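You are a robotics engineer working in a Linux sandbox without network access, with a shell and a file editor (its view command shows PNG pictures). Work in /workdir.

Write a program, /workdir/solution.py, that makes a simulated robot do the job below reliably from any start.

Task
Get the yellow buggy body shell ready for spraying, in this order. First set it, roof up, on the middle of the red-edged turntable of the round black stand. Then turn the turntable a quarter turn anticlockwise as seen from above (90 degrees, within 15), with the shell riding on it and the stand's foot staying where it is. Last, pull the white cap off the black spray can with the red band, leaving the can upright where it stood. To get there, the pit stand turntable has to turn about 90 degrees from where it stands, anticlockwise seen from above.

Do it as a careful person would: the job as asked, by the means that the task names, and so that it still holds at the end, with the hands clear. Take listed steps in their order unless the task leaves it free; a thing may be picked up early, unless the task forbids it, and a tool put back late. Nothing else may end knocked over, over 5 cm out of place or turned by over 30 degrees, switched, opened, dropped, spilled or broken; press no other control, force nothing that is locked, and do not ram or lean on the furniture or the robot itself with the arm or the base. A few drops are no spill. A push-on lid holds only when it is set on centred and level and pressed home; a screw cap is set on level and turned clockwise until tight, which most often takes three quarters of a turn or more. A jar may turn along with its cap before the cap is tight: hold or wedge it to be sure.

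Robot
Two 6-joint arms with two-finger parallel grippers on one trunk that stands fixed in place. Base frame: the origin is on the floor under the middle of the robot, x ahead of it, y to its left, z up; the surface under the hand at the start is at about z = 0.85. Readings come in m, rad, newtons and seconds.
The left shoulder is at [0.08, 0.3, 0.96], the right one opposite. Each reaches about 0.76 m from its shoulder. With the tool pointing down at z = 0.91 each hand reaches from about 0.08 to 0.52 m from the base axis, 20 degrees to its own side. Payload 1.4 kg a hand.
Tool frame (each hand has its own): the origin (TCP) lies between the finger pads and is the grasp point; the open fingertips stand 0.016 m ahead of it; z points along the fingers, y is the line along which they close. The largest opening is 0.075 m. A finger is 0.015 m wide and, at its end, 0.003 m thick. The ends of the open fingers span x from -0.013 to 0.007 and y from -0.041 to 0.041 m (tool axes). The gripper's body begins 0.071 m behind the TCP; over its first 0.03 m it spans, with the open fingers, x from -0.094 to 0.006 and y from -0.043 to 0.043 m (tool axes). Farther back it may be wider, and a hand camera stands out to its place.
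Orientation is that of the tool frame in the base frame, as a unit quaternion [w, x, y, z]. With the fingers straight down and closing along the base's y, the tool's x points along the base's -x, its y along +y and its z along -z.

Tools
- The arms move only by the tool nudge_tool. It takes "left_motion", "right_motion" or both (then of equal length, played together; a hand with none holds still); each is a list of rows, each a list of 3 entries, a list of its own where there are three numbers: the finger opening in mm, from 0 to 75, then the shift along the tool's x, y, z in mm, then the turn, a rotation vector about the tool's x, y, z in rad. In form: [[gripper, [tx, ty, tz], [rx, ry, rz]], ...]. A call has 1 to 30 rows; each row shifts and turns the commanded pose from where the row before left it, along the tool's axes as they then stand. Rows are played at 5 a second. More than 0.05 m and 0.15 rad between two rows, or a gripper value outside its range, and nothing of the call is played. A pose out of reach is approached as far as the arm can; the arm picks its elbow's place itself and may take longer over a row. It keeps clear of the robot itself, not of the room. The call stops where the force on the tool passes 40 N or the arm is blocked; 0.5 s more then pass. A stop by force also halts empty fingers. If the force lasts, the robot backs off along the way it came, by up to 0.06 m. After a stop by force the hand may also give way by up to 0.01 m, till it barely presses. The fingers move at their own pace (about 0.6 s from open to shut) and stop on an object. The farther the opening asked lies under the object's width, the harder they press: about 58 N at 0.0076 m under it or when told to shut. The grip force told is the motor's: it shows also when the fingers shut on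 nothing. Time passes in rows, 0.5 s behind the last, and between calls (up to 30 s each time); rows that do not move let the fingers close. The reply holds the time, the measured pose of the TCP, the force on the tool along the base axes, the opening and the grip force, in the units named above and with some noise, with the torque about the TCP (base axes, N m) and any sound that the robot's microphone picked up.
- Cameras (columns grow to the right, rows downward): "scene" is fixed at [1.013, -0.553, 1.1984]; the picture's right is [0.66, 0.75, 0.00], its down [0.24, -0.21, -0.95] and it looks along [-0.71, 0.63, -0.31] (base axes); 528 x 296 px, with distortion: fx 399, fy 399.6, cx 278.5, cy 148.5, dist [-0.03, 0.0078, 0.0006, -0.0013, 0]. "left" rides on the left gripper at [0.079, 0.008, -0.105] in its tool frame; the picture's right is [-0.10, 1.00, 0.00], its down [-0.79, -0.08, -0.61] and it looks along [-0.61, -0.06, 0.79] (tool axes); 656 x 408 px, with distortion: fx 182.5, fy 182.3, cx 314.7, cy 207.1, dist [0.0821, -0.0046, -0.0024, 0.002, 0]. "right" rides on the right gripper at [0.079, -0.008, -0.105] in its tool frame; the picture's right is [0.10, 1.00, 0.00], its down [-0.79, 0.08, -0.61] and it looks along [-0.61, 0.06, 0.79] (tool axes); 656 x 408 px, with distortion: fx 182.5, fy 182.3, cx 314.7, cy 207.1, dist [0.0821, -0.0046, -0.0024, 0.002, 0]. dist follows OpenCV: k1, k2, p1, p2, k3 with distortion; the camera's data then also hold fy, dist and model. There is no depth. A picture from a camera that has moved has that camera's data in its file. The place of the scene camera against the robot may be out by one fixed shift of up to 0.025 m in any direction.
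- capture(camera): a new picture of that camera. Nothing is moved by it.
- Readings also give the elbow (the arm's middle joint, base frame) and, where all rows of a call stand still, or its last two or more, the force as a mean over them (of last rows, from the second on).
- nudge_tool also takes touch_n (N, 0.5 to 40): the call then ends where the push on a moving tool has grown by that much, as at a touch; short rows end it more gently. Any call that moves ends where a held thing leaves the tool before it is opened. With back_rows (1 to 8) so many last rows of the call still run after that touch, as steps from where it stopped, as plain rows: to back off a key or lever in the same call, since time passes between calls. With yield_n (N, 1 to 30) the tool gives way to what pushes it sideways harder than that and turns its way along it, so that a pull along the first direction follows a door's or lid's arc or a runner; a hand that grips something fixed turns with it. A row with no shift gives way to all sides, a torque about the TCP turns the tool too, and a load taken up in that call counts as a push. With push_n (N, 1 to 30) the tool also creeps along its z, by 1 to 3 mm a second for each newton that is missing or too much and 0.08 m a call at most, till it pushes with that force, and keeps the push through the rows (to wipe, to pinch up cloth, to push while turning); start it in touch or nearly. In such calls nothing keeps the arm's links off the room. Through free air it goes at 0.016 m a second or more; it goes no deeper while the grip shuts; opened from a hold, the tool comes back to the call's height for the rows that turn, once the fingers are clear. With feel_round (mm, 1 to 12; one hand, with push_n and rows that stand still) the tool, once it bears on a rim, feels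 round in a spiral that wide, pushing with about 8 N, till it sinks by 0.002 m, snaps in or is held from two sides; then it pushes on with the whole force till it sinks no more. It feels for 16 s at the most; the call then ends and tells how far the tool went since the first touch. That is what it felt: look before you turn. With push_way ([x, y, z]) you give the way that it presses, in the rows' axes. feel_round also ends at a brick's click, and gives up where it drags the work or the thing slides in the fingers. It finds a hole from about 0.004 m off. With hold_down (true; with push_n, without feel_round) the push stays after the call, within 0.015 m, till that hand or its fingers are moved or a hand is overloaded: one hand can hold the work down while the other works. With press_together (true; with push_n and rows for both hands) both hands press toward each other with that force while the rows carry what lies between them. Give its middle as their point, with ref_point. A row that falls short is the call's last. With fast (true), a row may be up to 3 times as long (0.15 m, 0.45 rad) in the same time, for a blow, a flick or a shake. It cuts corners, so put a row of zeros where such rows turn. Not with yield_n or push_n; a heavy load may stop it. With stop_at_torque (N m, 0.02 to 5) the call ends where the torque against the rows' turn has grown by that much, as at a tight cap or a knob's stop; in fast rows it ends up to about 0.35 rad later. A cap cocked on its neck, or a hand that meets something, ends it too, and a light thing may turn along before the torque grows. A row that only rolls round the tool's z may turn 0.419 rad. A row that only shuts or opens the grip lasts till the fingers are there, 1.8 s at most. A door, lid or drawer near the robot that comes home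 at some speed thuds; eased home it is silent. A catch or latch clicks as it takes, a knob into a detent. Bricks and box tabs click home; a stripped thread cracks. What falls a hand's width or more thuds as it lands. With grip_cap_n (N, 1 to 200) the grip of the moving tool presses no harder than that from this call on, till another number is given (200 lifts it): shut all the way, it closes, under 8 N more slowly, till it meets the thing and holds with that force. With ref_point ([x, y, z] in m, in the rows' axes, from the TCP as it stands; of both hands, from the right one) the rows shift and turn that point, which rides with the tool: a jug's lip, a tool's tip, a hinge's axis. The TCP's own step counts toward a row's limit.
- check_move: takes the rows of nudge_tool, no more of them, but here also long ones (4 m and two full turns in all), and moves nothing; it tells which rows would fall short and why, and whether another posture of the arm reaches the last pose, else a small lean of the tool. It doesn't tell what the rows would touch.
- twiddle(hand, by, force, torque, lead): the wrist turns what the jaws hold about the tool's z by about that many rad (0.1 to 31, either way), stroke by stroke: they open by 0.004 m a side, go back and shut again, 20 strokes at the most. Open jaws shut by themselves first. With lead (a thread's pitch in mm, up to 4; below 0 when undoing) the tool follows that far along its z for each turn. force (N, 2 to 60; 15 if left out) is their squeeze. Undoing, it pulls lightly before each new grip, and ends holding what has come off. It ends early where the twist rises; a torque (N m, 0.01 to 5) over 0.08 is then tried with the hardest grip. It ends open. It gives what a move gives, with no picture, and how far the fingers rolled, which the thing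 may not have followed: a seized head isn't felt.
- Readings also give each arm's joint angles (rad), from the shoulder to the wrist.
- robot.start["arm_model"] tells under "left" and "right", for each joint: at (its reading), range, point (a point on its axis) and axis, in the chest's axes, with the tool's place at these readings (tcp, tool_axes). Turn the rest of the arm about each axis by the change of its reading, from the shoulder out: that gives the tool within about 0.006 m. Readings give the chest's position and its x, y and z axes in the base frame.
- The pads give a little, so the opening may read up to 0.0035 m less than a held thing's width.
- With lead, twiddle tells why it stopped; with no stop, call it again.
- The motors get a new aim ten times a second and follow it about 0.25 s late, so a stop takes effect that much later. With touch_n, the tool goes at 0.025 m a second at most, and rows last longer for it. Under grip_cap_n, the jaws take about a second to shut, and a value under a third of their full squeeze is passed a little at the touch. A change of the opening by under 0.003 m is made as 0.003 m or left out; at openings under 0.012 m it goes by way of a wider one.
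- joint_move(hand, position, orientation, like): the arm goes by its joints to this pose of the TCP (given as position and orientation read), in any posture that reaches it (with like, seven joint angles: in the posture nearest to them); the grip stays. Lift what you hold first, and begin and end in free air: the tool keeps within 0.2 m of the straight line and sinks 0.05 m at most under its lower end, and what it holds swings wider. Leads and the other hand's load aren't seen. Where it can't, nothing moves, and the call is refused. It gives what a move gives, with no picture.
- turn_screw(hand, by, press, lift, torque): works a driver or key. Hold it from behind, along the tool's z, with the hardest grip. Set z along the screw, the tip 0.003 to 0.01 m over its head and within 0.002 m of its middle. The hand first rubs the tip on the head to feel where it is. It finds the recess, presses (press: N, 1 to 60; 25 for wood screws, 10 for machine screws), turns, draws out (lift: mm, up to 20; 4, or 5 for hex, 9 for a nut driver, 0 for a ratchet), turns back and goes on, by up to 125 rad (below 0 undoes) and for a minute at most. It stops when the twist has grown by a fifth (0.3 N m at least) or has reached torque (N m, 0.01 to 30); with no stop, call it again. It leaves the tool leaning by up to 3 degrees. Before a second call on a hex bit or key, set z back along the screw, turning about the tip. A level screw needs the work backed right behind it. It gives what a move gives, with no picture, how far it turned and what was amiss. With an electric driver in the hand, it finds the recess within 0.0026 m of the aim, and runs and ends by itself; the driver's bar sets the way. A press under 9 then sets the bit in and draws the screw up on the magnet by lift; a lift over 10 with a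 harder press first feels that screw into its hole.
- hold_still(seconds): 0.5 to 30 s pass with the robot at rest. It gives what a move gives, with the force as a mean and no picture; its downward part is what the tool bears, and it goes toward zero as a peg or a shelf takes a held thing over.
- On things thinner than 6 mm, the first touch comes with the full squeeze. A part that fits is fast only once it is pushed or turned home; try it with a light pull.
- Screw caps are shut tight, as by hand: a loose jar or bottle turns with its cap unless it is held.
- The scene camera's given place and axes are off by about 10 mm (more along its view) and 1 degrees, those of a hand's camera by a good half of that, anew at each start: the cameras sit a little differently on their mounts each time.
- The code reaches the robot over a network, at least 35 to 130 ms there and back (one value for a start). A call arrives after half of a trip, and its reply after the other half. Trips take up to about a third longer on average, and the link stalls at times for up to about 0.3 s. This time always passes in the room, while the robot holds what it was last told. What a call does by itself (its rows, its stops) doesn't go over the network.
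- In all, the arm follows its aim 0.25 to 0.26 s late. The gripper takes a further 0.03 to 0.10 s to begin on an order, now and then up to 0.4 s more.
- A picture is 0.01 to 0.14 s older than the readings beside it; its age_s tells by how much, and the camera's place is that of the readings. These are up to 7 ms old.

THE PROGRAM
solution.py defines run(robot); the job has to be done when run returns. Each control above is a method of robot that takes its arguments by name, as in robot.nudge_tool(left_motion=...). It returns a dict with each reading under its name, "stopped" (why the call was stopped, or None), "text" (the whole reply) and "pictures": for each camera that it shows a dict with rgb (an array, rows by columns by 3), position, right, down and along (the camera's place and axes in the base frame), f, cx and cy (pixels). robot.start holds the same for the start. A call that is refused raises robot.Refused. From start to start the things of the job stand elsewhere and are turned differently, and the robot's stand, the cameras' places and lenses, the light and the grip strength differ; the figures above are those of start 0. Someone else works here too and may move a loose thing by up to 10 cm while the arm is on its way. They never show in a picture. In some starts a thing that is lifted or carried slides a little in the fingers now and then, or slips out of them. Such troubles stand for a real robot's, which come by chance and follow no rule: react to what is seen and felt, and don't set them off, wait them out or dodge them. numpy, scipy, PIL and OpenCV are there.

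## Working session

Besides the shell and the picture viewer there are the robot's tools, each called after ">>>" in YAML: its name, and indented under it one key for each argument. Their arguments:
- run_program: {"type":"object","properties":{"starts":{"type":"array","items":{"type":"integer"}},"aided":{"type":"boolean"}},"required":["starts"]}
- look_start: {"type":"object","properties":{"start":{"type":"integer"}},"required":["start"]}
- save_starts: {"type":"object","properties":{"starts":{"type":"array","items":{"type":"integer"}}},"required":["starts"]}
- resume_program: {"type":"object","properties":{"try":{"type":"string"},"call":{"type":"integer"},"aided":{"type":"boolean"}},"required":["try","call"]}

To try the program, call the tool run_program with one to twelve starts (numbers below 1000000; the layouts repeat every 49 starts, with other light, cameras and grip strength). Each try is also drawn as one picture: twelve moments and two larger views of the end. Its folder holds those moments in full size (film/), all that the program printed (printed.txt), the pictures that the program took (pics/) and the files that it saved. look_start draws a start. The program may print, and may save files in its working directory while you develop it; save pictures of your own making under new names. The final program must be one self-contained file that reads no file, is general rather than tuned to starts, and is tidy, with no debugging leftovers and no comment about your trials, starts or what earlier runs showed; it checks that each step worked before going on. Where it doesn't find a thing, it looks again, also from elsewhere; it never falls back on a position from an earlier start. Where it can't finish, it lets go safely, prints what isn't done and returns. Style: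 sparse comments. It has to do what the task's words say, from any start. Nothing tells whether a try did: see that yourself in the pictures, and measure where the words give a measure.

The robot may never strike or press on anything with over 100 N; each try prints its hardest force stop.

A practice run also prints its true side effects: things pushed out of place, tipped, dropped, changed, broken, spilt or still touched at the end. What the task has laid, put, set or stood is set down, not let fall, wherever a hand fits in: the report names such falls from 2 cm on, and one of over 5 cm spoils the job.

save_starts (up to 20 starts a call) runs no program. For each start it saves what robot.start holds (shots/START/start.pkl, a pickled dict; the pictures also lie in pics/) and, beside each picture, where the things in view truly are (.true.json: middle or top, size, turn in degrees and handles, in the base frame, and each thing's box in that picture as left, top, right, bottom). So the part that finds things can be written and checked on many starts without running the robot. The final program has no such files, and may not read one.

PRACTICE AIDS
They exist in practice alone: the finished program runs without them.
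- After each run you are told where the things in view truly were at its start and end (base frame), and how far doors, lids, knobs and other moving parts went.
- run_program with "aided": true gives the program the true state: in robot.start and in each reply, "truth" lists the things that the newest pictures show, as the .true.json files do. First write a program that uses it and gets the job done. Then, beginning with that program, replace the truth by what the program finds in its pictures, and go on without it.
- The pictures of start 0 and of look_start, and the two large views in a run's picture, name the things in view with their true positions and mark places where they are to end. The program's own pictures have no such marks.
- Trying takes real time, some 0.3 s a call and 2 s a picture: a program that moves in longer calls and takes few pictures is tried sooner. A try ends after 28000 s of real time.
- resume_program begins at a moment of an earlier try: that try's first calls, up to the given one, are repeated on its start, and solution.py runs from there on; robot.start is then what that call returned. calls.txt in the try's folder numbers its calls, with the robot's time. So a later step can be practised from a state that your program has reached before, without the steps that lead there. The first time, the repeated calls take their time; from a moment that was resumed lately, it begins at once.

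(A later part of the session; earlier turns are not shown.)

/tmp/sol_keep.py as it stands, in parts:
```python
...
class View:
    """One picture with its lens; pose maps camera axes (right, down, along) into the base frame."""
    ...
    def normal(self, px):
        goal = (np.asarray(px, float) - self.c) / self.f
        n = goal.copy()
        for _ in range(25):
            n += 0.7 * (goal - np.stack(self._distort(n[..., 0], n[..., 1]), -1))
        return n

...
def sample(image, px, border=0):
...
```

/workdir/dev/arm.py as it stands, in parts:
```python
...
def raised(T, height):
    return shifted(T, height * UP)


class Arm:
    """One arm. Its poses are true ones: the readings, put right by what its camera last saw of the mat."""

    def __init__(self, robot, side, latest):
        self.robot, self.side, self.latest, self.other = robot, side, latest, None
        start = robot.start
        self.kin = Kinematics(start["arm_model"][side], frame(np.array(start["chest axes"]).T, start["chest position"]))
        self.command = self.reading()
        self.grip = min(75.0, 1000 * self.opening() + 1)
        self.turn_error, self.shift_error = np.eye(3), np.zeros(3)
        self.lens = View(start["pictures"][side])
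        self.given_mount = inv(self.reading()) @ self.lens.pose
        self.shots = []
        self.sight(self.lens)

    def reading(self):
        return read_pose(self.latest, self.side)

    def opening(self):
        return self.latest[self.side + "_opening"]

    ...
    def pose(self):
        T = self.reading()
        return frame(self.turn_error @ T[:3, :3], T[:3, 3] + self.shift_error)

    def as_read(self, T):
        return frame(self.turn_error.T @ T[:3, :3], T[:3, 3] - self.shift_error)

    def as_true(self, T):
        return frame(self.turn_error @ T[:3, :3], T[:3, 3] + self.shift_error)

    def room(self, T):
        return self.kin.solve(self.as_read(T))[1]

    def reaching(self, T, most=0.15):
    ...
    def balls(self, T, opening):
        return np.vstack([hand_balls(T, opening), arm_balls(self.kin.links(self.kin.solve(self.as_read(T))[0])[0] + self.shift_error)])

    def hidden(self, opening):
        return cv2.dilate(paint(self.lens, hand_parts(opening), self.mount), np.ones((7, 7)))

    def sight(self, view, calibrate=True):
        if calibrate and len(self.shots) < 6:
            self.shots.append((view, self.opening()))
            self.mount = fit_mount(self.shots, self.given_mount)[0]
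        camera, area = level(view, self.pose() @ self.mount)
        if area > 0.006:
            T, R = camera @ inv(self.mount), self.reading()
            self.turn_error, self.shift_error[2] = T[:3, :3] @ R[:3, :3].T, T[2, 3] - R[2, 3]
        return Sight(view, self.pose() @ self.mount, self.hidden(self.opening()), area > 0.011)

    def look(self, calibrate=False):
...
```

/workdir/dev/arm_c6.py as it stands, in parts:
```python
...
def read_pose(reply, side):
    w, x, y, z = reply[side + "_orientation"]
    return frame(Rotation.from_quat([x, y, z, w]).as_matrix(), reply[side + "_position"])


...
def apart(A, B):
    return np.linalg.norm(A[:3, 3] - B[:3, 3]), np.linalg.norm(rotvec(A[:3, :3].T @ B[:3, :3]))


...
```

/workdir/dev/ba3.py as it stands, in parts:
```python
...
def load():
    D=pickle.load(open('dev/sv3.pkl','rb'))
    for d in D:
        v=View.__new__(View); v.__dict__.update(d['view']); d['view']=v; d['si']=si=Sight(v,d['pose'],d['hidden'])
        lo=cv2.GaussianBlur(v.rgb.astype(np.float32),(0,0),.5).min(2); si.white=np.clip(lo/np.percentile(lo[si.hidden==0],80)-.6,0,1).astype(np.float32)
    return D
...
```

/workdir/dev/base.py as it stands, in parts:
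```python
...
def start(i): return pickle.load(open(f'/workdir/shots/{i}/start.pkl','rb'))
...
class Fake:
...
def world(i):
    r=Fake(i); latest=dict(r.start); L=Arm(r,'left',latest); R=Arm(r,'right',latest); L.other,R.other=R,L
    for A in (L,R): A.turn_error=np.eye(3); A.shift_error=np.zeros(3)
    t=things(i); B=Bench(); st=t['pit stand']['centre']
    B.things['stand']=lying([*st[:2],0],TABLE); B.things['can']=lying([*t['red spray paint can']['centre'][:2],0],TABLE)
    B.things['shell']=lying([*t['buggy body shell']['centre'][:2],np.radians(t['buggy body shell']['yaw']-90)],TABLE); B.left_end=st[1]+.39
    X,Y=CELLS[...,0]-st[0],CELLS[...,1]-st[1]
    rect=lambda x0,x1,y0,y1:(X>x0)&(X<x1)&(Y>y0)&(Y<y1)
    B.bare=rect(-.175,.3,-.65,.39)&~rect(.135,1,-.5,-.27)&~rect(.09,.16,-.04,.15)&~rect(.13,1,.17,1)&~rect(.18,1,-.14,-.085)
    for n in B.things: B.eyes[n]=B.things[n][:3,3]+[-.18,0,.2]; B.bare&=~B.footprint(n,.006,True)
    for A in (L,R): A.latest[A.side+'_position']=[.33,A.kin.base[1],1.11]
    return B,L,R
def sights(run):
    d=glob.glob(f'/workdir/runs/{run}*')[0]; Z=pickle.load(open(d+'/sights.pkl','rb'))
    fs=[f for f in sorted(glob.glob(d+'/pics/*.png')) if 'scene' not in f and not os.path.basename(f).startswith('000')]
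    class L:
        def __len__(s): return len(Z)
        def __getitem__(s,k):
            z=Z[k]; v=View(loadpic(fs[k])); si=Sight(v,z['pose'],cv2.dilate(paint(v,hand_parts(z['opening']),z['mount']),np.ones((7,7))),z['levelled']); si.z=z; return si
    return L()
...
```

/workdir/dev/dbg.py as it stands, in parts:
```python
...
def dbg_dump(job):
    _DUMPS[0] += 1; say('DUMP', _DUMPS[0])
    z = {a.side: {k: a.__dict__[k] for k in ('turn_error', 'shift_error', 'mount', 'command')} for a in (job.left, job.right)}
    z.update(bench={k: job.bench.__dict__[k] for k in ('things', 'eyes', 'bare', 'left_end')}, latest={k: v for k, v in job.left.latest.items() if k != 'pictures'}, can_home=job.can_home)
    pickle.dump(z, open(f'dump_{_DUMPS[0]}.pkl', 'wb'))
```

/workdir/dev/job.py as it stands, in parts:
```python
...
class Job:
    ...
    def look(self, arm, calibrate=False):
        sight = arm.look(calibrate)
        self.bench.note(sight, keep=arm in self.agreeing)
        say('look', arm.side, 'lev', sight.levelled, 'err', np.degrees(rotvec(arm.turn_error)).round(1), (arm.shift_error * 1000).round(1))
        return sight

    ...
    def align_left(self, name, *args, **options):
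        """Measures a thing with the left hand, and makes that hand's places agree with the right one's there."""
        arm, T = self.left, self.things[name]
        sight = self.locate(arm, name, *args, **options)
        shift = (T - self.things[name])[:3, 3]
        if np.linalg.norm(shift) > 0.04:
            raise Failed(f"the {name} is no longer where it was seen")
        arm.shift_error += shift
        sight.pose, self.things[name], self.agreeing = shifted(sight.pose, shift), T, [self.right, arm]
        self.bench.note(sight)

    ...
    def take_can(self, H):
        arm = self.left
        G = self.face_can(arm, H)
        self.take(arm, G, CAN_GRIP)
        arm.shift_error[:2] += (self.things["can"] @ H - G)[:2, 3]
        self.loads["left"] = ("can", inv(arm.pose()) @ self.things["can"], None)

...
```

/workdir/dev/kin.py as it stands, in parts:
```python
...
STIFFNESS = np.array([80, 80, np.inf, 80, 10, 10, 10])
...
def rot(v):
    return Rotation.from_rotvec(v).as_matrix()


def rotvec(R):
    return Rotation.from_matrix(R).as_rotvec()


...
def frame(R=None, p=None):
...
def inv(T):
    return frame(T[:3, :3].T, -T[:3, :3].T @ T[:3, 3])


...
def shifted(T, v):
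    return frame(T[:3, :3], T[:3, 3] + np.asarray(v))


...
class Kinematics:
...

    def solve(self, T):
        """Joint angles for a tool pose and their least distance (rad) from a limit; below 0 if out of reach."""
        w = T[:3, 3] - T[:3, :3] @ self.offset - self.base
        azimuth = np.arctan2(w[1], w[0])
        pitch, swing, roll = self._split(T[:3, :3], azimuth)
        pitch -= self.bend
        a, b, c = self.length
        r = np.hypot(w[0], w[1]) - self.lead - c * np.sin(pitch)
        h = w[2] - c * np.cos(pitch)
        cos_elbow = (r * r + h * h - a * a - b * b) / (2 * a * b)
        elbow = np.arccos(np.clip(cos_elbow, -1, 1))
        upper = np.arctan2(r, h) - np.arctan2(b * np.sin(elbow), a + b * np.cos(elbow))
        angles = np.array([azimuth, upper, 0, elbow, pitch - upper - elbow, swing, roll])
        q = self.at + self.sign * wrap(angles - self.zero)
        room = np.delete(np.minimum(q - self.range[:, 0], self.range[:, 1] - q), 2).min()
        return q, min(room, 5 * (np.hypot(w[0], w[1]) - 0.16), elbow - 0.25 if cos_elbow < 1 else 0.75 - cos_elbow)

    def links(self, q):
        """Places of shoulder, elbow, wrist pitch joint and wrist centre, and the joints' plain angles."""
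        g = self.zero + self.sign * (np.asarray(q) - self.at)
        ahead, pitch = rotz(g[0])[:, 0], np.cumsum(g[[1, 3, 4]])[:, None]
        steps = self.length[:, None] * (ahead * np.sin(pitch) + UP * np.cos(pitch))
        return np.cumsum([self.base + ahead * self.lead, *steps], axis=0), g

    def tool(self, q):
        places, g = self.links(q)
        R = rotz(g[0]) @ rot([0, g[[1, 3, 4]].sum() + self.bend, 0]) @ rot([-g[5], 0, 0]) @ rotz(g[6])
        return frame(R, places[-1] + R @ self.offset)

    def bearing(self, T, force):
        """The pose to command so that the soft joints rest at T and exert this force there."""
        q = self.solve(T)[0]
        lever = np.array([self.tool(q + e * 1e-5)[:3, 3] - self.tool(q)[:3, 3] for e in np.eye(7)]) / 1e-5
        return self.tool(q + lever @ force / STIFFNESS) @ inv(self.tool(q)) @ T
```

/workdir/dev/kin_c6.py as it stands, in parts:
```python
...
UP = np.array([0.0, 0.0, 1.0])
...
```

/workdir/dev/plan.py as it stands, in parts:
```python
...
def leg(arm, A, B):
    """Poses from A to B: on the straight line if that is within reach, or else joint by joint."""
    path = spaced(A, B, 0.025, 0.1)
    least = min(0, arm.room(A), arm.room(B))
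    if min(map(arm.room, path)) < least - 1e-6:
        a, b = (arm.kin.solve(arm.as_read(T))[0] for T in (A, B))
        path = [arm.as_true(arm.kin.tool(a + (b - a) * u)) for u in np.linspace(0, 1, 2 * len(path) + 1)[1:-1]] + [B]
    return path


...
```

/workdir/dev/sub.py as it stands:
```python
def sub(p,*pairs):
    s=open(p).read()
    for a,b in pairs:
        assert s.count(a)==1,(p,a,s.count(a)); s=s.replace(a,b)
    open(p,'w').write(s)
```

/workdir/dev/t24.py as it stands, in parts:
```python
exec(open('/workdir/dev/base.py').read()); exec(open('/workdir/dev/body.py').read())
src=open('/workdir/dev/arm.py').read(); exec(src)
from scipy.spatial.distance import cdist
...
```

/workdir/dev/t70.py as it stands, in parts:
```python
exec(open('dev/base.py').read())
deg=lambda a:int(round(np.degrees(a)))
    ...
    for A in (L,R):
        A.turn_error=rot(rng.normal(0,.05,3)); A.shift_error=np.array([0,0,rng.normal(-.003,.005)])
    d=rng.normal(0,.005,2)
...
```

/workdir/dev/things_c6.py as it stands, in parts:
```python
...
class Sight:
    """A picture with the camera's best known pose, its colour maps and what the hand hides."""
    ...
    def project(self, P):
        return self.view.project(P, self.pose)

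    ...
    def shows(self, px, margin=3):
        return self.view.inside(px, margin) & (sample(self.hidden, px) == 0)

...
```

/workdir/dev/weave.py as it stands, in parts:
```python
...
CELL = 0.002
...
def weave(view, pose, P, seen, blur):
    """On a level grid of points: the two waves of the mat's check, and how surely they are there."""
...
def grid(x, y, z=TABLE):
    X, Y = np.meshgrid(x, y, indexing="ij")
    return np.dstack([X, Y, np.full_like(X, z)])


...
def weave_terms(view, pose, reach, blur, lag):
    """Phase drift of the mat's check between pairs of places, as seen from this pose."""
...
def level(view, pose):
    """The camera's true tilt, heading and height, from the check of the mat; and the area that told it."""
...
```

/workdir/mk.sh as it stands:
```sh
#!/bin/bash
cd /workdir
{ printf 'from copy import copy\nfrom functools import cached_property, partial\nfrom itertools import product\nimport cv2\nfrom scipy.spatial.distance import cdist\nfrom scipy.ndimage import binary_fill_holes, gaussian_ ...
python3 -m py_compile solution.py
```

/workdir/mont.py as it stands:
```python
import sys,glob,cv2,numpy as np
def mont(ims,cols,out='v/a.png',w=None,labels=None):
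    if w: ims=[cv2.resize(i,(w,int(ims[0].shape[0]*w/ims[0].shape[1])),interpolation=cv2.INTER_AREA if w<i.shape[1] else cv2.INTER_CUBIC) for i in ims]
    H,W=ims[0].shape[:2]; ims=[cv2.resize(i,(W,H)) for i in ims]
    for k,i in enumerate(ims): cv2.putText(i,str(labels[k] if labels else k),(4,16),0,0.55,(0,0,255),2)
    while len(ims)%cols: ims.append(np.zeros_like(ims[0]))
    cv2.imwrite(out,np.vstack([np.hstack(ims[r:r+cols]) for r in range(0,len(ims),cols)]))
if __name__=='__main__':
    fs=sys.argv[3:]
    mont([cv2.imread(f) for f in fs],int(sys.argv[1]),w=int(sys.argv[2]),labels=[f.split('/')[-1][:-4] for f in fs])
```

```bash
cd /workdir; cat > /tmp/e.py <<'EOF'
exec(open('dev/sub.py').read())
sub('dev/kin.py',
('''    def solve(self, T):
        """Joint angles for a tool pose and their least distance (rad) from a limit; below 0 if out of reach."""''',
'''    def solve(self, T, offsets=0.0):
        """Joint angles for a tool pose and the least distance (rad) of their readings from a limit; below 0 if out of reach."""'''),
('''        room = np.delete(np.minimum(q - self.range[:, 0], self.range[:, 1] - q), 2).min()''',
'''        room = np.delete(np.minimum(q - offsets - self.range[:, 0], self.range[:, 1] - q + offsets), 2).min()'''),
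('''    def bearing(self, T, force):''','''    def turned(self, T, angles):
        """The pose that the tool comes to from T when the joints turn by these angles."""
        q = self.solve(T)[0]
        return self.tool(q + angles) @ inv(self.tool(q)) @ T

    def bearing(self, T, force):'''),
('''        return self.tool(q + lever @ force / STIFFNESS) @ inv(self.tool(q)) @ T''','''        return self.turned(T, lever @ force / STIFFNESS)'''))
sub('dev/arm.py',
('''class Arm:
    """One arm. Its poses are true ones: the readings, put right by what its camera last saw of the mat."""
''','''# How far the joints' readings and the arm's height may be out; and the height and turn that the mat shows.
READING_SPREAD = np.r_[np.radians([0.8, 0.6, 0.01, 0.3, 2.0, 1.5, 3.4]), 0.002]
LEVEL_SPREAD = np.r_[0.0016, np.radians([0.3, 0.3, 0.3])]


class Arm:
    """One arm. Its poses are true ones: the readings, put right by what its camera has seen of the mat."""
'''),
('''        self.turn_error, self.shift_error = np.eye(3), np.zeros(3)
''','''        self.offsets, self.shift, self.clues = np.zeros(7), np.zeros(3), []
'''),
('''        T = self.reading()
        return frame(self.turn_error @ T[:3, :3], T[:3, 3] + self.shift_error)

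    def as_read(self, T):
        return frame(self.turn_error.T @ T[:3, :3], T[:3, 3] - self.shift_error)

    def as_true(self, T):
        return frame(self.turn_error @ T[:3, :3], T[:3, 3] + self.shift_error)

    def room(self, T):
        return self.kin.solve(self.as_read(T))[1]
''','''        return shifted(self.kin.turned(self.reading(), self.offsets), self.shift)

    def as_read(self, T):
        return self.kin.turned(shifted(T, -self.shift), -self.offsets)

    def joints(self, T):
        return self.kin.solve(shifted(T, -self.shift))[0]

    def room(self, T):
        return self.kin.solve(shifted(T, -self.shift), self.offsets)[1]
'''),
('''self.kin.links(self.kin.solve(self.as_read(T))[0])[0] + self.shift_error)''','''self.kin.links(self.joints(T))[0] + self.shift)'''),
('''        if area > 0.006:
            T, R = camera @ inv(self.mount), self.reading()
            self.turn_error, self.shift_error[2] = T[:3, :3] @ R[:3, :3].T, T[2, 3] - R[2, 3]
        return Sight(view, self.pose() @ self.mount, self.hidden(self.opening()), area > 0.011)
''','''        agrees = area > 0.006 and self.learn(camera, min(area / 0.02, 1))
        pose = self.pose() @ self.mount
        if agrees and area > 0.011:
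            pose = frame(camera[:3, :3], [*pose[:2, 3], camera[2, 3]])
        self.dbg = (area, agrees)
        return Sight(view, pose, self.hidden(self.opening()), agrees and area > 0.011)

    def learn(self, camera, weight):
        """Fits the errors of the readings to this camera pose and to earlier ones; tells whether it agrees with them."""
        def miss(x):
            C = raised(self.kin.turned(self.reading(), x[:7]), x[7]) @ self.mount
            return weight * np.r_[camera[2, 3] - C[2, 3], rotvec(camera[:3, :3] @ C[:3, :3].T)] / LEVEL_SPREAD

        x, earlier, before = np.r_[self.offsets, self.shift[2]], self.clues[-14:], self.pose()
        self.dbg_miss = miss(x) / weight * LEVEL_SPREAD
        for k in range(6):
            if k < 2:
                J = np.column_stack([(miss(x) - miss(x + 1e-5 * e)) / 1e-5 for e in np.eye(8)])
                self.clues = earlier + [np.column_stack([J, miss(x) + J @ x])]
            clues = np.array(self.clues)
            trust = 1 / (1 + ((clues @ np.r_[x, -1]) ** 2).sum(1) / 16) if k else np.ones(len(clues))
            N = np.einsum("n,nai,naj->ij", trust * np.r_[np.ones(len(earlier)), NEWEST], clues, clues)
            x = np.linalg.solve(N[:8, :8] + np.diag(READING_SPREAD ** -2), N[:8, 8])
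        self.offsets, self.shift[2] = x[:7], x[7]
        self.shift[:2] += (before - self.pose())[:2, 3]
        return trust[-1] > 0.4
'''),
('''LEVEL_SPREAD = np.r_[0.0016, np.radians([0.3, 0.3, 0.3])]
''','''LEVEL_SPREAD = np.r_[0.0016, np.radians([0.3, 0.3, 0.3])]
NEWEST = 3
'''))
sub('dev/plan.py',
('''        a, b = (arm.kin.solve(arm.as_read(T))[0] for T in (A, B))
        path = [arm.as_true(arm.kin.tool(a + (b - a) * u)) for u''','''        a, b = arm.joints(A), arm.joints(B)
        path = [shifted(arm.kin.tool(a + (b - a) * u), arm.shift) for u'''))
sub('dev/job.py',
("""'err', np.degrees(rotvec(arm.turn_error)).round(1), (arm.shift_error * 1000).round(1))""","""f'area {arm.dbg[0]:.3f}', arm.dbg[1], 'miss', (arm.dbg_miss * [1000, 57.3, 57.3, 57.3]).round(1), 'dq', np.degrees(np.delete(arm.offsets, 2)).round(1), (arm.shift * 1000).round(1))"""),
("arm.shift_error += shift","arm.shift += shift"),("arm.shift_error[:2] +=","arm.shift[:2] +="))
sub('dev/dbg.py',("('turn_error', 'shift_error', 'mount', 'command')","('offsets', 'shift', 'clues', 'mount', 'command')"))
sub('dev/base.py',("A.turn_error=np.eye(3); A.shift_error=np.zeros(3)","A.offsets=np.zeros(7); A.shift=np.zeros(3); A.clues=[]"))
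sub('dev/t70.py',("A.turn_error=rot(rng.normal(0,.05,3)); A.shift_error=np.array([0,0,rng.normal(-.003,.005)])","T0=A.pose(); A.offsets=rng.normal(0,1,7)*READING_SPREAD[:7]; A.shift=np.array([*(T0-A.pose())[:2,3]+rng.normal(0,.003,2),rng.normal(-.001,.002)])"))
sub('dev/arm.py',("        self.shots = []\n","        self.shots = []\n        self.dbg_miss = np.zeros(4)\n"))
EOF
python3 /tmp/e.py
cat > dev/t85.py <<'EOF'
exec(open('dev/base.py').read())
import re
for run in sys.argv[1:]:
    d=glob.glob(f'runs/{run}*')[0]; i=int(d.split('start')[1]); Z=sights(run)
    r=Fake(i%49); r.start=dict(r.start); 
    latest=dict(r.start); arms={s:Arm(r,s,latest) for s in('left','right')}
    print('==',run,[(A.dbg,np.degrees(A.offsets).round(1)) for A in arms.values()])
    for k in range(min(len(Z),36)):
        si=Z[k]; z=si.z; A=arms[z['side']]; s=z['side']; Rd=z['reading']
        x,y,zz,w=Rotation.from_matrix(Rd[:3,:3]).as_quat(); latest[s+'_orientation']=[w,x,y,zz]; latest[s+'_position']=Rd[:3,3]; latest[s+'_opening']=z['opening']
        A.mount=z['mount']; A.dbg_miss=np.zeros(4); n=A.sight(si.view,False)
        print(k,s[0],f'{A.dbg[0]:.3f}',A.dbg[1],'miss',(A.dbg_miss*[1000,57.3,57.3,57.3]).round(1),'dq',np.degrees(np.delete(A.offsets,2)).round(1),'tcp',((A.pose()-Rd)[:3,3]*1000).round(1),'new-old',((n.pose-si.pose)[:3,3]*1000).round(1),np.degrees(rotvec(n.pose[:3,:3]@si.pose[:3,:3].T)).round(1))
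EOF
ls shots | wc -l; python3 dev/t85.py 024_start9; python3 dev/t85.py 024_start18 | head -14
```

```text
60
== 024_start9 [((np.float32(0.016927438), np.True_), array([-0.2,  0.2,  0. ,  0.1,  2.7, -0.4,  4.3])), ((np.float32(0.07274743), np.True_), array([ 0.4,  0.5,  0. ,  0.1,  3.5, -0.4, -6.5]))]
0 l 0.045 True miss [-4.7 -0.4 -0.2 -0.1] dq [ 0.1 -0.1  0.3  2.5 -0.5  4.7] tcp [ 1.2  1.8 -9.5] new-old [ 1.3  1.9 -0.6] [-0.1 -0.  -0. ]
1 r 0.061 True miss [ 0.6 -0.7  1.3  0.2] dq [-0.   0.7  0.1  4.4 -0.6 -7.2] tcp [  4.1  -3.9 -12.3] new-old [ 3.9 -3.9 -0.2] [-0. -0. -0.]
2 r 0.048 True miss [-1.2 -0.1 -0.7 -0.3] dq [-0.4  0.8  0.1  3.8 -0.4 -7.5] tcp [  5.8  -7.5 -16.4] new-old [ 5.9 -7.6 -0.1] [ 0. -0. -0.]
3 r 0.050 True miss [ 3.3 -0.3  0.1  0.7] dq [-0.3  0.5  0.1  4.2 -0.5 -7.8] tcp [  0.9  -2.9 -14. ] new-old [ 0.8 -2.4  0.1] [0. 0. 0.]
4 l 0.047 True miss [-2.8  0.8 -0.3  1. ] dq [-0.8  0.3  0.3  2.3 -0.1  4.1] tcp [  2.    6.1 -14.1] new-old [2.4 6.6 0.1] [ 0.  0. -0.]
5 r 0.070 True miss [ 2.3 -0.5 -1.1 -0.5] dq [-0.6  0.3  0.2  3.7 -0.3 -7.8] tcp [ 3.4  4.5 -5. ] new-old [ 4.3  4.2 -0.1] [ 0. -0. -0.]
6 r 0.075 False miss [-29.5  -2.5   5.1   0.1] dq [-0.4  0.8  0.1  3.9 -0.4 -7.6] tcp [  7.2  -5.5 -11.7] new-old [ 2.2 -8.3 27. ] [ 2.5 -4.5 -0. ]
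7 l 0.047 True miss [-1.6  0.  -0.1  0.2] dq [-0.9  0.3  0.3  2.2 -0.1  4. ] tcp [  2.    6.2 -14.5] new-old [  6.9 -13.9   0. ] [ 0.  0. -0.]
8 r 0.030 True miss [-5.3  0.4 -0.   0.2] dq [-0.1  0.5  0.3  3.8 -0.4 -7.3] tcp [ 11.3  -1.4 -19.7] new-old [11.1 -1.4  0.2] [-0. -0. -0.]
9 r 0.029 True miss [-0.4 -0.2 -0.4 -0.4] dq [-0.5  0.3  0.3  3.9 -0.3 -7.7] tcp [  9.1  -3.5 -18.8] new-old [ 9.4 -3.8  0.4] [-0.  0. -0.]
10 r 0.044 True miss [2.3 0.1 0.1 0.9] dq [-0.2  0.3  0.2  4.1 -0.5 -7.7] tcp [  2.9  -0.9 -15.8] new-old [2.6 0.  0.2] [0. 0. 0.]
11 r 0.035 False miss [-17.   -0.1   2.9  -0.3] dq [ 0.5  1.6 -0.   3.4  0.  -6.7] tcp [  7.1   6.5 -13.6] new-old [7.8 6.6 9.1] [-0.1 -1.7  0.4]
12 r 0.011 True miss [-3.6  0.3 -0.8  1. ] dq [ 0.1  0.6  0.2  3.8 -0.3 -7.2] tcp [ 11.8  -0.6 -20.3] new-old [ 9.8 -0.1  3.5] [-0.4 -0.  -0.1]
13 r 0.003 False miss [0. 0. 0. 0.] dq [ 0.1  0.6  0.2  3.8 -0.3 -7.2] tcp [ 11.6  -2.  -21.7] new-old [ 8.6 -1.7 10.4] [-2.2  1.2 -1.4]
14 r 0.027 True miss [-5.9  0.8 -0.1 -0.8] dq [-0.3  0.7  0.3  3.7 -0.5 -7.4] tcp [  9.5   2.9 -14.9] new-old [10.7  2.4  0.3] [-0. -0.  0.]
15 r 0.043 True miss [ 1.9 -0.3 -0.6 -0.1] dq [-0.3  0.5  0.2  3.7 -0.4 -7.5] tcp [  5.5  -0.3 -20.2] new-old [ 5.4 -0.5  0.2] [-0.  0. -0.]
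16 r 0.002 False miss [0. 0. 0. 0.] dq [-0.3  0.5  0.2  3.7 -0.4 -7.5] tcp [  8.4   0.3 -21.9] new-old [ 7.4  3.2 -2. ] [-0.5  0.2 -1.7]
17 r 0.027 True miss [ 5.  -0.2 -0.2 -0.3] dq [-0.5  0.   0.3  4.2 -0.5 -7.6] tcp [ 8.7  6.2 -8.1] new-old [ 9.2  6.2 -0.3] [ 0. -0. -0.]
18 r 0.076 True miss [-0.1  0.1 -0.4  0.1] dq [-0.2  0.2  0.3  3.9 -0.3 -7.4] tcp [ -4.6  -0.1 -15.3] new-old [-4.5 -0.1  0. ] [0. 0. 0.]
19 r 0.051 True miss [-0.4 -0.5  0.1 -0.2] dq [-0.2  0.3  0.3  4.  -0.3 -7.5] tcp [  6.4  -6.2 -15.6] new-old [ 6.6 -6.5 -0.1] [ 0. -0. -0.]
20 r 0.060 True miss [-0.3  0.1 -0.4  0.2] dq [-0.   0.2  0.3  3.9 -0.2 -7.3] tcp [ -1.8  -5.2 -13.7] new-old [-1.7 -4.9  0.1] [0. 0. 0.]
21 r 0.041 True miss [ 3.5 -0.   0.4  0.8] dq [ 0.1  0.2  0.3  4.1 -0.2 -7.4] tcp [  2.6  -1.5 -14.6] new-old [ 1.7 -0.3 -0.2] [ 0. -0. -0.]
22 l 0.036 True miss [-2.9  0.2  0.  -0.3] dq [-0.9  0.3  0.4  2.3 -0.3  3.9] tcp [  3.1   5.4 -17.2] new-old [  7.6 -15.   -0. ] [-0.  0. -0.]
23 r 0.043 True miss [-1.  -0.2 -0.2 -0. ] dq [ 0.1  0.2  0.3  3.9 -0.1 -7.3] tcp [ -2.7  -4.1 -13.7] new-old [-2.6 -3.9  0.1] [ 0.  0. -0.]
24 r 0.029 True miss [-3.4  0.4  0.1  0.2] dq [ 0.1  0.5  0.2  3.6 -0.2 -7.2] tcp [  7.4  -5.3 -18.8] new-old [ 7.1 -5.1 -0.3] [ 0. -0. -0.]
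25 l 0.039 True miss [-0.9  0.1  0.1  0. ] dq [-0.9  0.3  0.4  2.3 -0.3  3.9] tcp [  3.1   5.4 -17.2] new-old [ 5.8 -9.8  0. ] [ 0.  0. -0.]
26 r 0.052 True miss [-2.1 -0.1 -0.2 -0.1] dq [ 0.1  0.2  0.4  3.8 -0.2 -7.3] tcp [  5.9  -7.9 -18.4] new-old [ 5.9 -8.   0.1] [-0.  0.  0.]
27 r 0.058 True miss [-1.8 -0.5  0.1  0.4] dq [ 0.2  0.6  0.2  3.6 -0.  -7.3] tcp [  1.7 -12.5 -10.1] new-old [  1.9 -12.    0.1] [ 0.  0. -0.]
28 r 0.047 True miss [ 0.1  0.  -0.  -0.2] dq [ 0.2  0.6  0.2  3.7 -0.1 -7.3] tcp [  6.7  -8.4 -16.8] new-old [ 6.9 -8.6 -0.5] [ 0.  -0.1 -0. ]
29 r 0.026 True miss [-1.  -0.5  0.4 -0. ] dq [ 0.3  0.6  0.2  3.8  0.  -7.1] tcp [ 12.9  -4.6 -20.5] new-old [12.9 -4.3 -0.4] [ 0.1 -0.  -0.1]
30 l 0.041 True miss [ 1.6 -0.9 -0.1 -0.3] dq [-1.3  0.4  0.3  2.3 -0.9  3.7] tcp [-3.2 -0.4 -9.2] new-old [ -0.7 -16.6   0.4] [0. 0. 0.]
31 r 0.024 True miss [-2.2 -0.1  0.2  0.3] dq [ 0.4  0.4  0.3  3.9 -0.  -7.1] tcp [ 12.5  -4.7 -19.9] new-old [12.1 -4.5 -0.1] [ 0. -0.  0.]
32 l 0.042 True miss [ 0.8 -0.5 -0.1 -0.2] dq [-1.4  0.4  0.3  2.2 -1.1  3.6] tcp [-3.4 -0.2 -9. ] new-old [ -0.9 -16.2   0. ] [ 0. -0.  0.]
33 l 0.035 True miss [ 3.1  0.6 -0.2 -0.3] dq [-1.2  0.7  0.3  2.1 -0.7  3.6] tcp [ 1.5  2.7 -8.8] new-old [  4.2 -12.8  -0.9] [ 0.  -0.1  0. ]
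34 r 0.000 False miss [0. 0. 0. 0.] dq [ 0.4  0.4  0.3  3.9 -0.  -7.1] tcp [ 14.9  -1.4 -21.5] new-old [12.5 -0.7 -1.2] [ 0.9 -1.  -1.6]
35 r 0.000 False miss [0. 0. 0. 0.] dq [ 0.4  0.4  0.3  3.9 -0.  -7.1] tcp [ 14.9  -1.5 -21.5] new-old [12.5 -0.8 -1.2] [ 0.9 -1.  -1.6]
== 024_start18 [((np.float32(0.005275249), np.False_), array([0., 0., 0., 0., 0., 0., 0.])), ((np.float32(0.037256435), np.True_), array([-0.3,  0. ,  0. ,  0. ,  0.3, -0.5,  5.8]))]
0 l 0.037 True miss [-2.   3.   1.1 -1.2] dq [-0.1  0.4  0.1  1.2  1.3 -2.5] tcp [ 0.   0.  -6.1] new-old [-0.  0.  0.] [-0. -0. -0.]
1 r 0.042 True miss [-5.5  0.2 -0.6 -0. ] dq [-0.4 -0.3  0.3 -0.1 -0.5  5.8] tcp [-1.2 -0.2 -3.3] new-old [-1.  -0.3  0. ] [0. 0. 0.]
2 r 0.041 True miss [-2.5  0.1 -0.3  0.1] dq [-0.2 -0.3  0.3 -0.4 -0.5  5.9] tcp [-1.1 -0.2 -4.2] new-old [-1.  -0.1  0. ] [0. 0. 0.]
3 r 0.038 True miss [-0.3 -1.3  0.7 -0.4] dq [-1.   0.   0.2  0.4 -0.4  5.2] tcp [-1.6 -1.9 -5.1] new-old [-1.5 -2.2  0.1] [-0.  0.  0.]
4 r 0.044 True miss [-0.7  0.2 -0.3  0.4] dq [-0.6 -0.   0.2  0.  -0.5  5.4] tcp [-4.6 -0.9 -4.3] new-old [-4.7 -0.7 -0.1] [ 0. -0.  0.]
5 l 0.050 True miss [-0.1  0.1  0.2  0.5] dq [-0.3  0.4  0.1  1.3  1.5 -2.5] tcp [ 1.4  0.2 -9.9] new-old [ 1.6  0.5 -0.1] [-0. -0.  0.]
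6 r 0.000 False miss [0. 0. 0. 0.] dq [-0.6 -0.   0.2  0.  -0.5  5.4] tcp [-0.4 -2.1 -4.8] new-old [-0.9 -5.  -7.2] [ 0.3 -3.8  1.6]
7 r 0.019 True miss [ 0.5 -0.1  1.4  1.1] dq [ 0.2 -0.   0.2  0.5 -0.4  6. ] tcp [-3.4 -2.4 -5.1] new-old [-4.3 -1.2  0. ] [0.  0.  0.1]
8 l 0.049 True miss [ 0.2 -0.1  0.1  0.1] dq [-0.3  0.4  0.1  1.4  1.5 -2.4] tcp [ 1.4  0.2 -9.8] new-old [-1.6 -7.6  0. ] [ 0. -0. -0.]
9 r 0.031 True miss [ 3.4 -1.1  0.8 -0.8] dq [ 0.  -0.2  0.2  0.9 -0.   6. ] tcp [-4.4 -3.6 -4.4] new-old [-3.8 -4.1  0.1] [-0.  0. -0.]
10 r 0.035 True miss [ 0.7 -0.4  0.5  0. ] dq [-0.3 -0.1  0.2  0.9 -0.3  5.8] tcp [-3.3 -2.9 -5.4] new-old [-3.2 -3.  -0.2] [ 0. -0.  0.]
11 r 0.041 True miss [-4.4 -0.1 -0.6 -1. ] dq [-0.4  0.1  0.1  0.4 -0.1  5.8] tcp [-3.3 -3.  -5.5] new-old [-2.2 -4.3 -0.1] [ 0. -0. -0.]
12 r 0.040 True miss [-4.3  0.8 -1.1  0.5] dq [-0.2 -0.4  0.4  0.2 -0.4  5.8] tcp [-4.  -0.6 -5.5] new-old [-3.7  0.1 -0.1] [ 0. -0.  0.]
```

```bash
cd /workdir; cat > dev/t86.py <<'EOF'
exec(open('dev/base.py').read())
Z=sights('024_start9'); ims=[]
for k,dp,dr in ((6,[2.2,-8.3,27.],[2.5,-4.5,0]),(11,[7.8,6.6,13],[-.1,-2.6,.4])):
    si=Z[k]; pose=frame(rot(np.radians(dr))@si.pose[:3,:3],si.pose[:3,3]+np.array(dp)/1000); view=si.view
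    for ps in (pose,si.pose):
        g=np.arange(-.3,.3,CELL); P=grid(ps[0,3]+g,ps[1,3]+g); Zw,tr=weave(view,ps,P,np.hypot(g[:,None],g)<.3,.006)
        h=lambda z:cv2.cvtColor(np.dstack([(np.angle(z)/np.pi*90+90),0*tr+255,tr*255]).astype(np.uint8),cv2.COLOR_HSV2BGR)
        ims+= [cv2.resize(a[::-1,::-1],(400,400)) for a in (sample(view.rgb,view.project(P,ps))[...,::-1],h(Zw[0]),h(Zw[1]))]
    done=np.zeros(4); prior = np.diag(1 / np.array([0.06, 0.06, 0.06, 0.012]) ** 2)
    for reach, blur, lag in [(1.6, 0.006, 0.006)] * 2 + [(2.2, 0.007, 0.012)] * 2 + [(2.8, 0.009, 0.03)] * 2 + [(2.8, 0.009, 0.06)] * 2:
        rows, area = weave_terms(view, pose, reach, blur, lag)
        J, drift, w = rows[:, :4], rows[:, 4], rows[:, 5]
        spread = 0.012 * np.sqrt(lag / 0.001)
        step = np.zeros(4)
        for _ in range(4):
            kk = w / (1 + ((drift - J @ step) / (2 * spread)) ** 2) / spread ** 2 / 30
            step = np.linalg.solve((J.T * kk) @ J + prior, (J.T * kk) @ drift - prior @ done)
        done += step
        pose = frame(rot(step[:3]) @ pose[:3, :3], pose[:3, 3] + UP * step[3]); print(k,lag,round(area,3),(done*[57.3,57.3,57.3,1000]).round(1))
mont(ims,3,w=400)
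EOF
python3 dev/t86.py
```

```text
6 0.006 0.051 [ -1.7   2.9  -0.2 -23.9]
6 0.006 0.051 [ -2.5   4.2  -0.  -25.6]
6 0.012 0.077 [ -2.6   4.4  -0.2 -26.6]
6 0.012 0.077 [ -2.6   4.4  -0.2 -26.4]
6 0.03 0.075 [ -2.5   4.5  -0.2 -26.8]
6 0.03 0.075 [ -2.5   4.5  -0.2 -26.8]
6 0.06 0.075 [ -2.5   4.5  -0.  -27. ]
6 0.06 0.075 [ -2.5   4.5  -0.  -27. ]
11 0.006 0.007 [-0.9  1.6 -1.5 -5.2]
11 0.006 0.007 [-1.1  2.6 -1.4 -6.6]
11 0.012 0.024 [ -0.    2.6  -0.8 -11.4]
11 0.012 0.022 [ -0.    2.5  -1.  -11.3]
11 0.03 0.036 [  0.    2.4  -0.8 -12.4]
11 0.03 0.036 [  0.    2.4  -0.8 -12.4]
11 0.06 0.036 [  0.2   2.6  -0.5 -13.1]
11 0.06 0.035 [  0.2   2.6  -0.5 -13.2]
```

View /workdir/v/a.png

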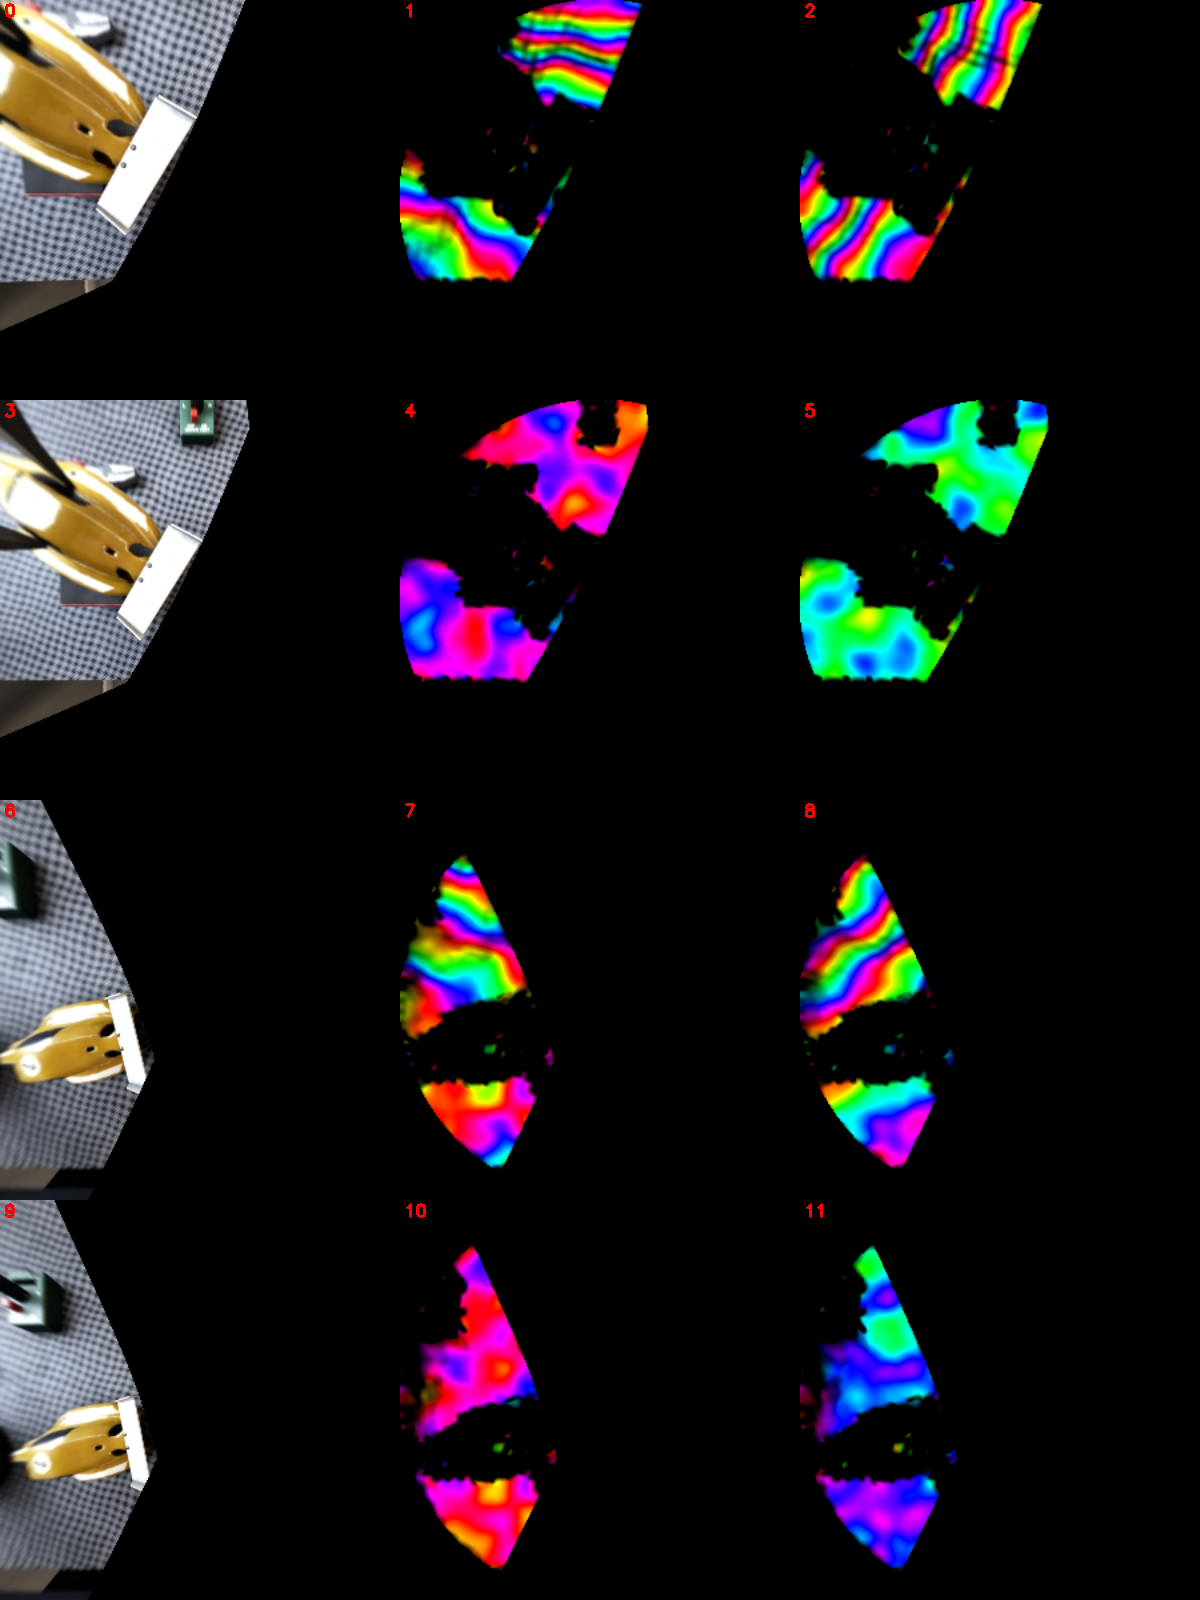

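```bash
cd /workdir; cat > dev/t87.py <<'EOF'
exec(open('dev/base.py').read())
allv=[]
for d in sorted(glob.glob('runs/02[34]_*')):
    Z=pickle.load(open(d+'/sights.pkl','rb')); fs=[f for f in sorted(glob.glob(d+'/pics/*.json')) if 'scene' not in f and 'true' not in f and not os.path.basename(f).startswith('000')]
    st=start(int(d.split('start')[1])%49); out=[]
    gm={s:inv(read_pose(st,s))@View(st['pictures'][s]).pose for s in('left','right')}
    for k,(z,f) in enumerate(zip(Z,fs)):
        j=json.load(open(f)); C=frame(Rotation.from_matrix(np.column_stack([j['right'],j['down'],j['along']])).as_matrix(),j['position'])
        a,b=apart(C,z['reading']@gm[z['side']]); allv.append((a*1000,np.degrees(b)))
        if a>.0015 or b>.008: out.append((k,round(a*1000,1),round(float(np.degrees(b)),1)))
    print(d,len(Z),[(k,float(a),b) for k,a,b in out][:14])
print(np.percentile(allv,[50,75,90,98],axis=0))
EOF
python3 dev/t87.py; sed -n 1,400p runs/024_start9/calls.txt | cut -c1-150 | sed -n 18,40p
```

```text
runs/023_start11 10 []
runs/023_start12 30 [(18, 1.6, 0.2), (20, 1.7, 0.1), (25, 1.6, 0.1), (26, 1.6, 0.2), (28, 1.5, 0.1)]
runs/023_start18 158 [(9, 1.9, 0.2), (17, 1.6, 0.1), (18, 1.7, 0.2), (19, 1.9, 0.1), (28, 1.7, 0.0), (29, 1.7, 0.1), (38, 1.9, 0.1), (39, 2.1, 0.1), (47, 1.5, 0.0), (48, 1.5, 0.1), (49, 1.7, 0.1), (58, 1.8, 0.1), (59, 1.9, 0.2), (69, 1.7, 0.1)]
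runs/023_start7 22 []
runs/023_start8 32 [(23, 1.5, 0.1), (27, 1.6, 0.1)]
runs/023_start9 79 [(23, 1.6, 0.1), (51, 2.0, 0.4)]
runs/024_start11 22 []
runs/024_start14 28 []
runs/024_start18 45 [(5, 2.0, 0.2)]
runs/024_start19 27 [(5, 1.9, 0.1), (6, 1.9, 0.2), (7, 2.1, 0.2), (8, 2.0, 0.2), (12, 1.7, 0.2), (15, 1.7, 0.2), (20, 1.8, 0.1), (22, 2.1, 0.2), (23, 2.2, 0.2), (25, 1.7, 0.2)]
runs/024_start21 22 []
runs/024_start9 46 [(5, 1.8, 0.2), (6, 3.0, 0.5), (11, 3.8, 0.6)]
[[0.7316 0.1238]
 [1.0173 0.1693]
 [1.4899 0.2133]
 [1.9565 0.2898]]
18 44.8 s nudge_tool
19 45.8 s nudge_tool
20 47.2 s nudge_tool
21 48.0 s nudge_tool
22 49.1 s nudge_tool
23 50.2 s nudge_tool
24 51.0 s nudge_tool
25 54.7 s nudge_tool
26 57.1 s nudge_tool
27 60.6 s nudge_tool
28 60.7 s capture
29 62.6 s nudge_tool
30 64.4 s nudge_tool
31 64.5 s capture
32 69.1 s nudge_tool
33 70.9 s nudge_tool
34 71.8 s nudge_tool
35 73.0 s nudge_tool
36 74.0 s nudge_tool
37 75.3 s nudge_tool
38 76.6 s nudge_tool
39 78.0 s nudge_tool
40 79.0 s nudge_tool
```

```bash
cd /workdir; cat > dev/t88.py <<'EOF'
exec(open('dev/base.py').read())
Z=sights('024_start9'); B,L,R=world(9); print(R.kin.range.T)
fs=[f for f in sorted(glob.glob('runs/024_start9/pics/*.json')) if 'scene' not in f and 'true' not in f and not os.path.basename(f).startswith('000')]
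for k in (3,5,6,8,11,18,24):
    z=Z[k].z; q,room=R.kin.solve(z['reading']); j=json.load(open(fs[k])); print(k,q.round(2),round(room,3),z['reading'][:3,3],j.get('age_s'),(np.array(j['position'])-(z['reading']@R.given_mount)[:3,3])*1000)
EOF
python3 dev/t88.py
cat > dev/probe9.py <<'EOF'
def run(robot):
    latest = dict(robot.start)
    print({k: v for k, v in latest.items() if k.startswith('right') or k in ('text', 'stopped')})
    for i in range(4):
        r = robot.capture(camera='right'); v = View(r['pictures']['right'])
        c, area = level(v, v.pose); c, area = level(v, c)
        print(r['time_s'], r['pictures']['right'].get('age_s'), r['right_position'], r['right_joint angles'], r['right_force'], area, (c - v.pose)[2, 3], np.degrees(rotvec(c[:3, :3] @ v.pose[:3, :3].T)))
        robot.hold_still(seconds=0.5)
EOF
./mk.sh probe9; ls runs | tail -3
```

```text
[[-2.5831 -1.5359  0.      0.0349 -1.5359  0.0349 -2.0595]
 [ 3.0194  2.0595  0.      3.0543  1.5359  3.1067  2.0595]]
3 [0.14 0.19 0.   1.73 0.46 1.56 0.14] 1.059 [ 0.5088 -0.2286  0.9882] 0.028 [ 0.4308 -0.2009  0.2861]
5 [ 0.07  0.86  0.    0.72  1.41  1.23 -1.56] 0.122 [ 0.5584 -0.253   0.9473] 0.038 [1.0679 0.0064 1.4188]
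6 [ 0.48  0.96  0.    0.3   1.35  1.48 -0.39] -0.193 [ 0.5378 -0.0537  1.0137] 0.034 [ 2.7894  0.3522 -1.0383]
8 [ 0.32  0.01  0.    2.06 -0.06  1.11 -0.27] 0.871 [ 0.4726 -0.0969  1.0247] 0.031 [ 0.5098  0.1628 -0.0912]
11 [-0.14  0.96  0.    0.58  1.42  0.66 -1.71] 0.093 [ 0.5922 -0.2698  0.9732] 0.038 [-0.1238 -0.2164 -3.8236]
18 [0.14 0.56 0.   1.2  0.83 2.15 1.35] 0.705 [ 0.5897 -0.2829  0.9868] 0.038 [0.487  0.1575 0.3584]
24 [ 0.44  0.33  0.    1.72  0.11  1.28 -0.22] 1.234 [ 0.5149 -0.0416  0.9831] 0.024 [ 0.7181 -0.277   0.1794]
024_start19
024_start21
024_start9
```

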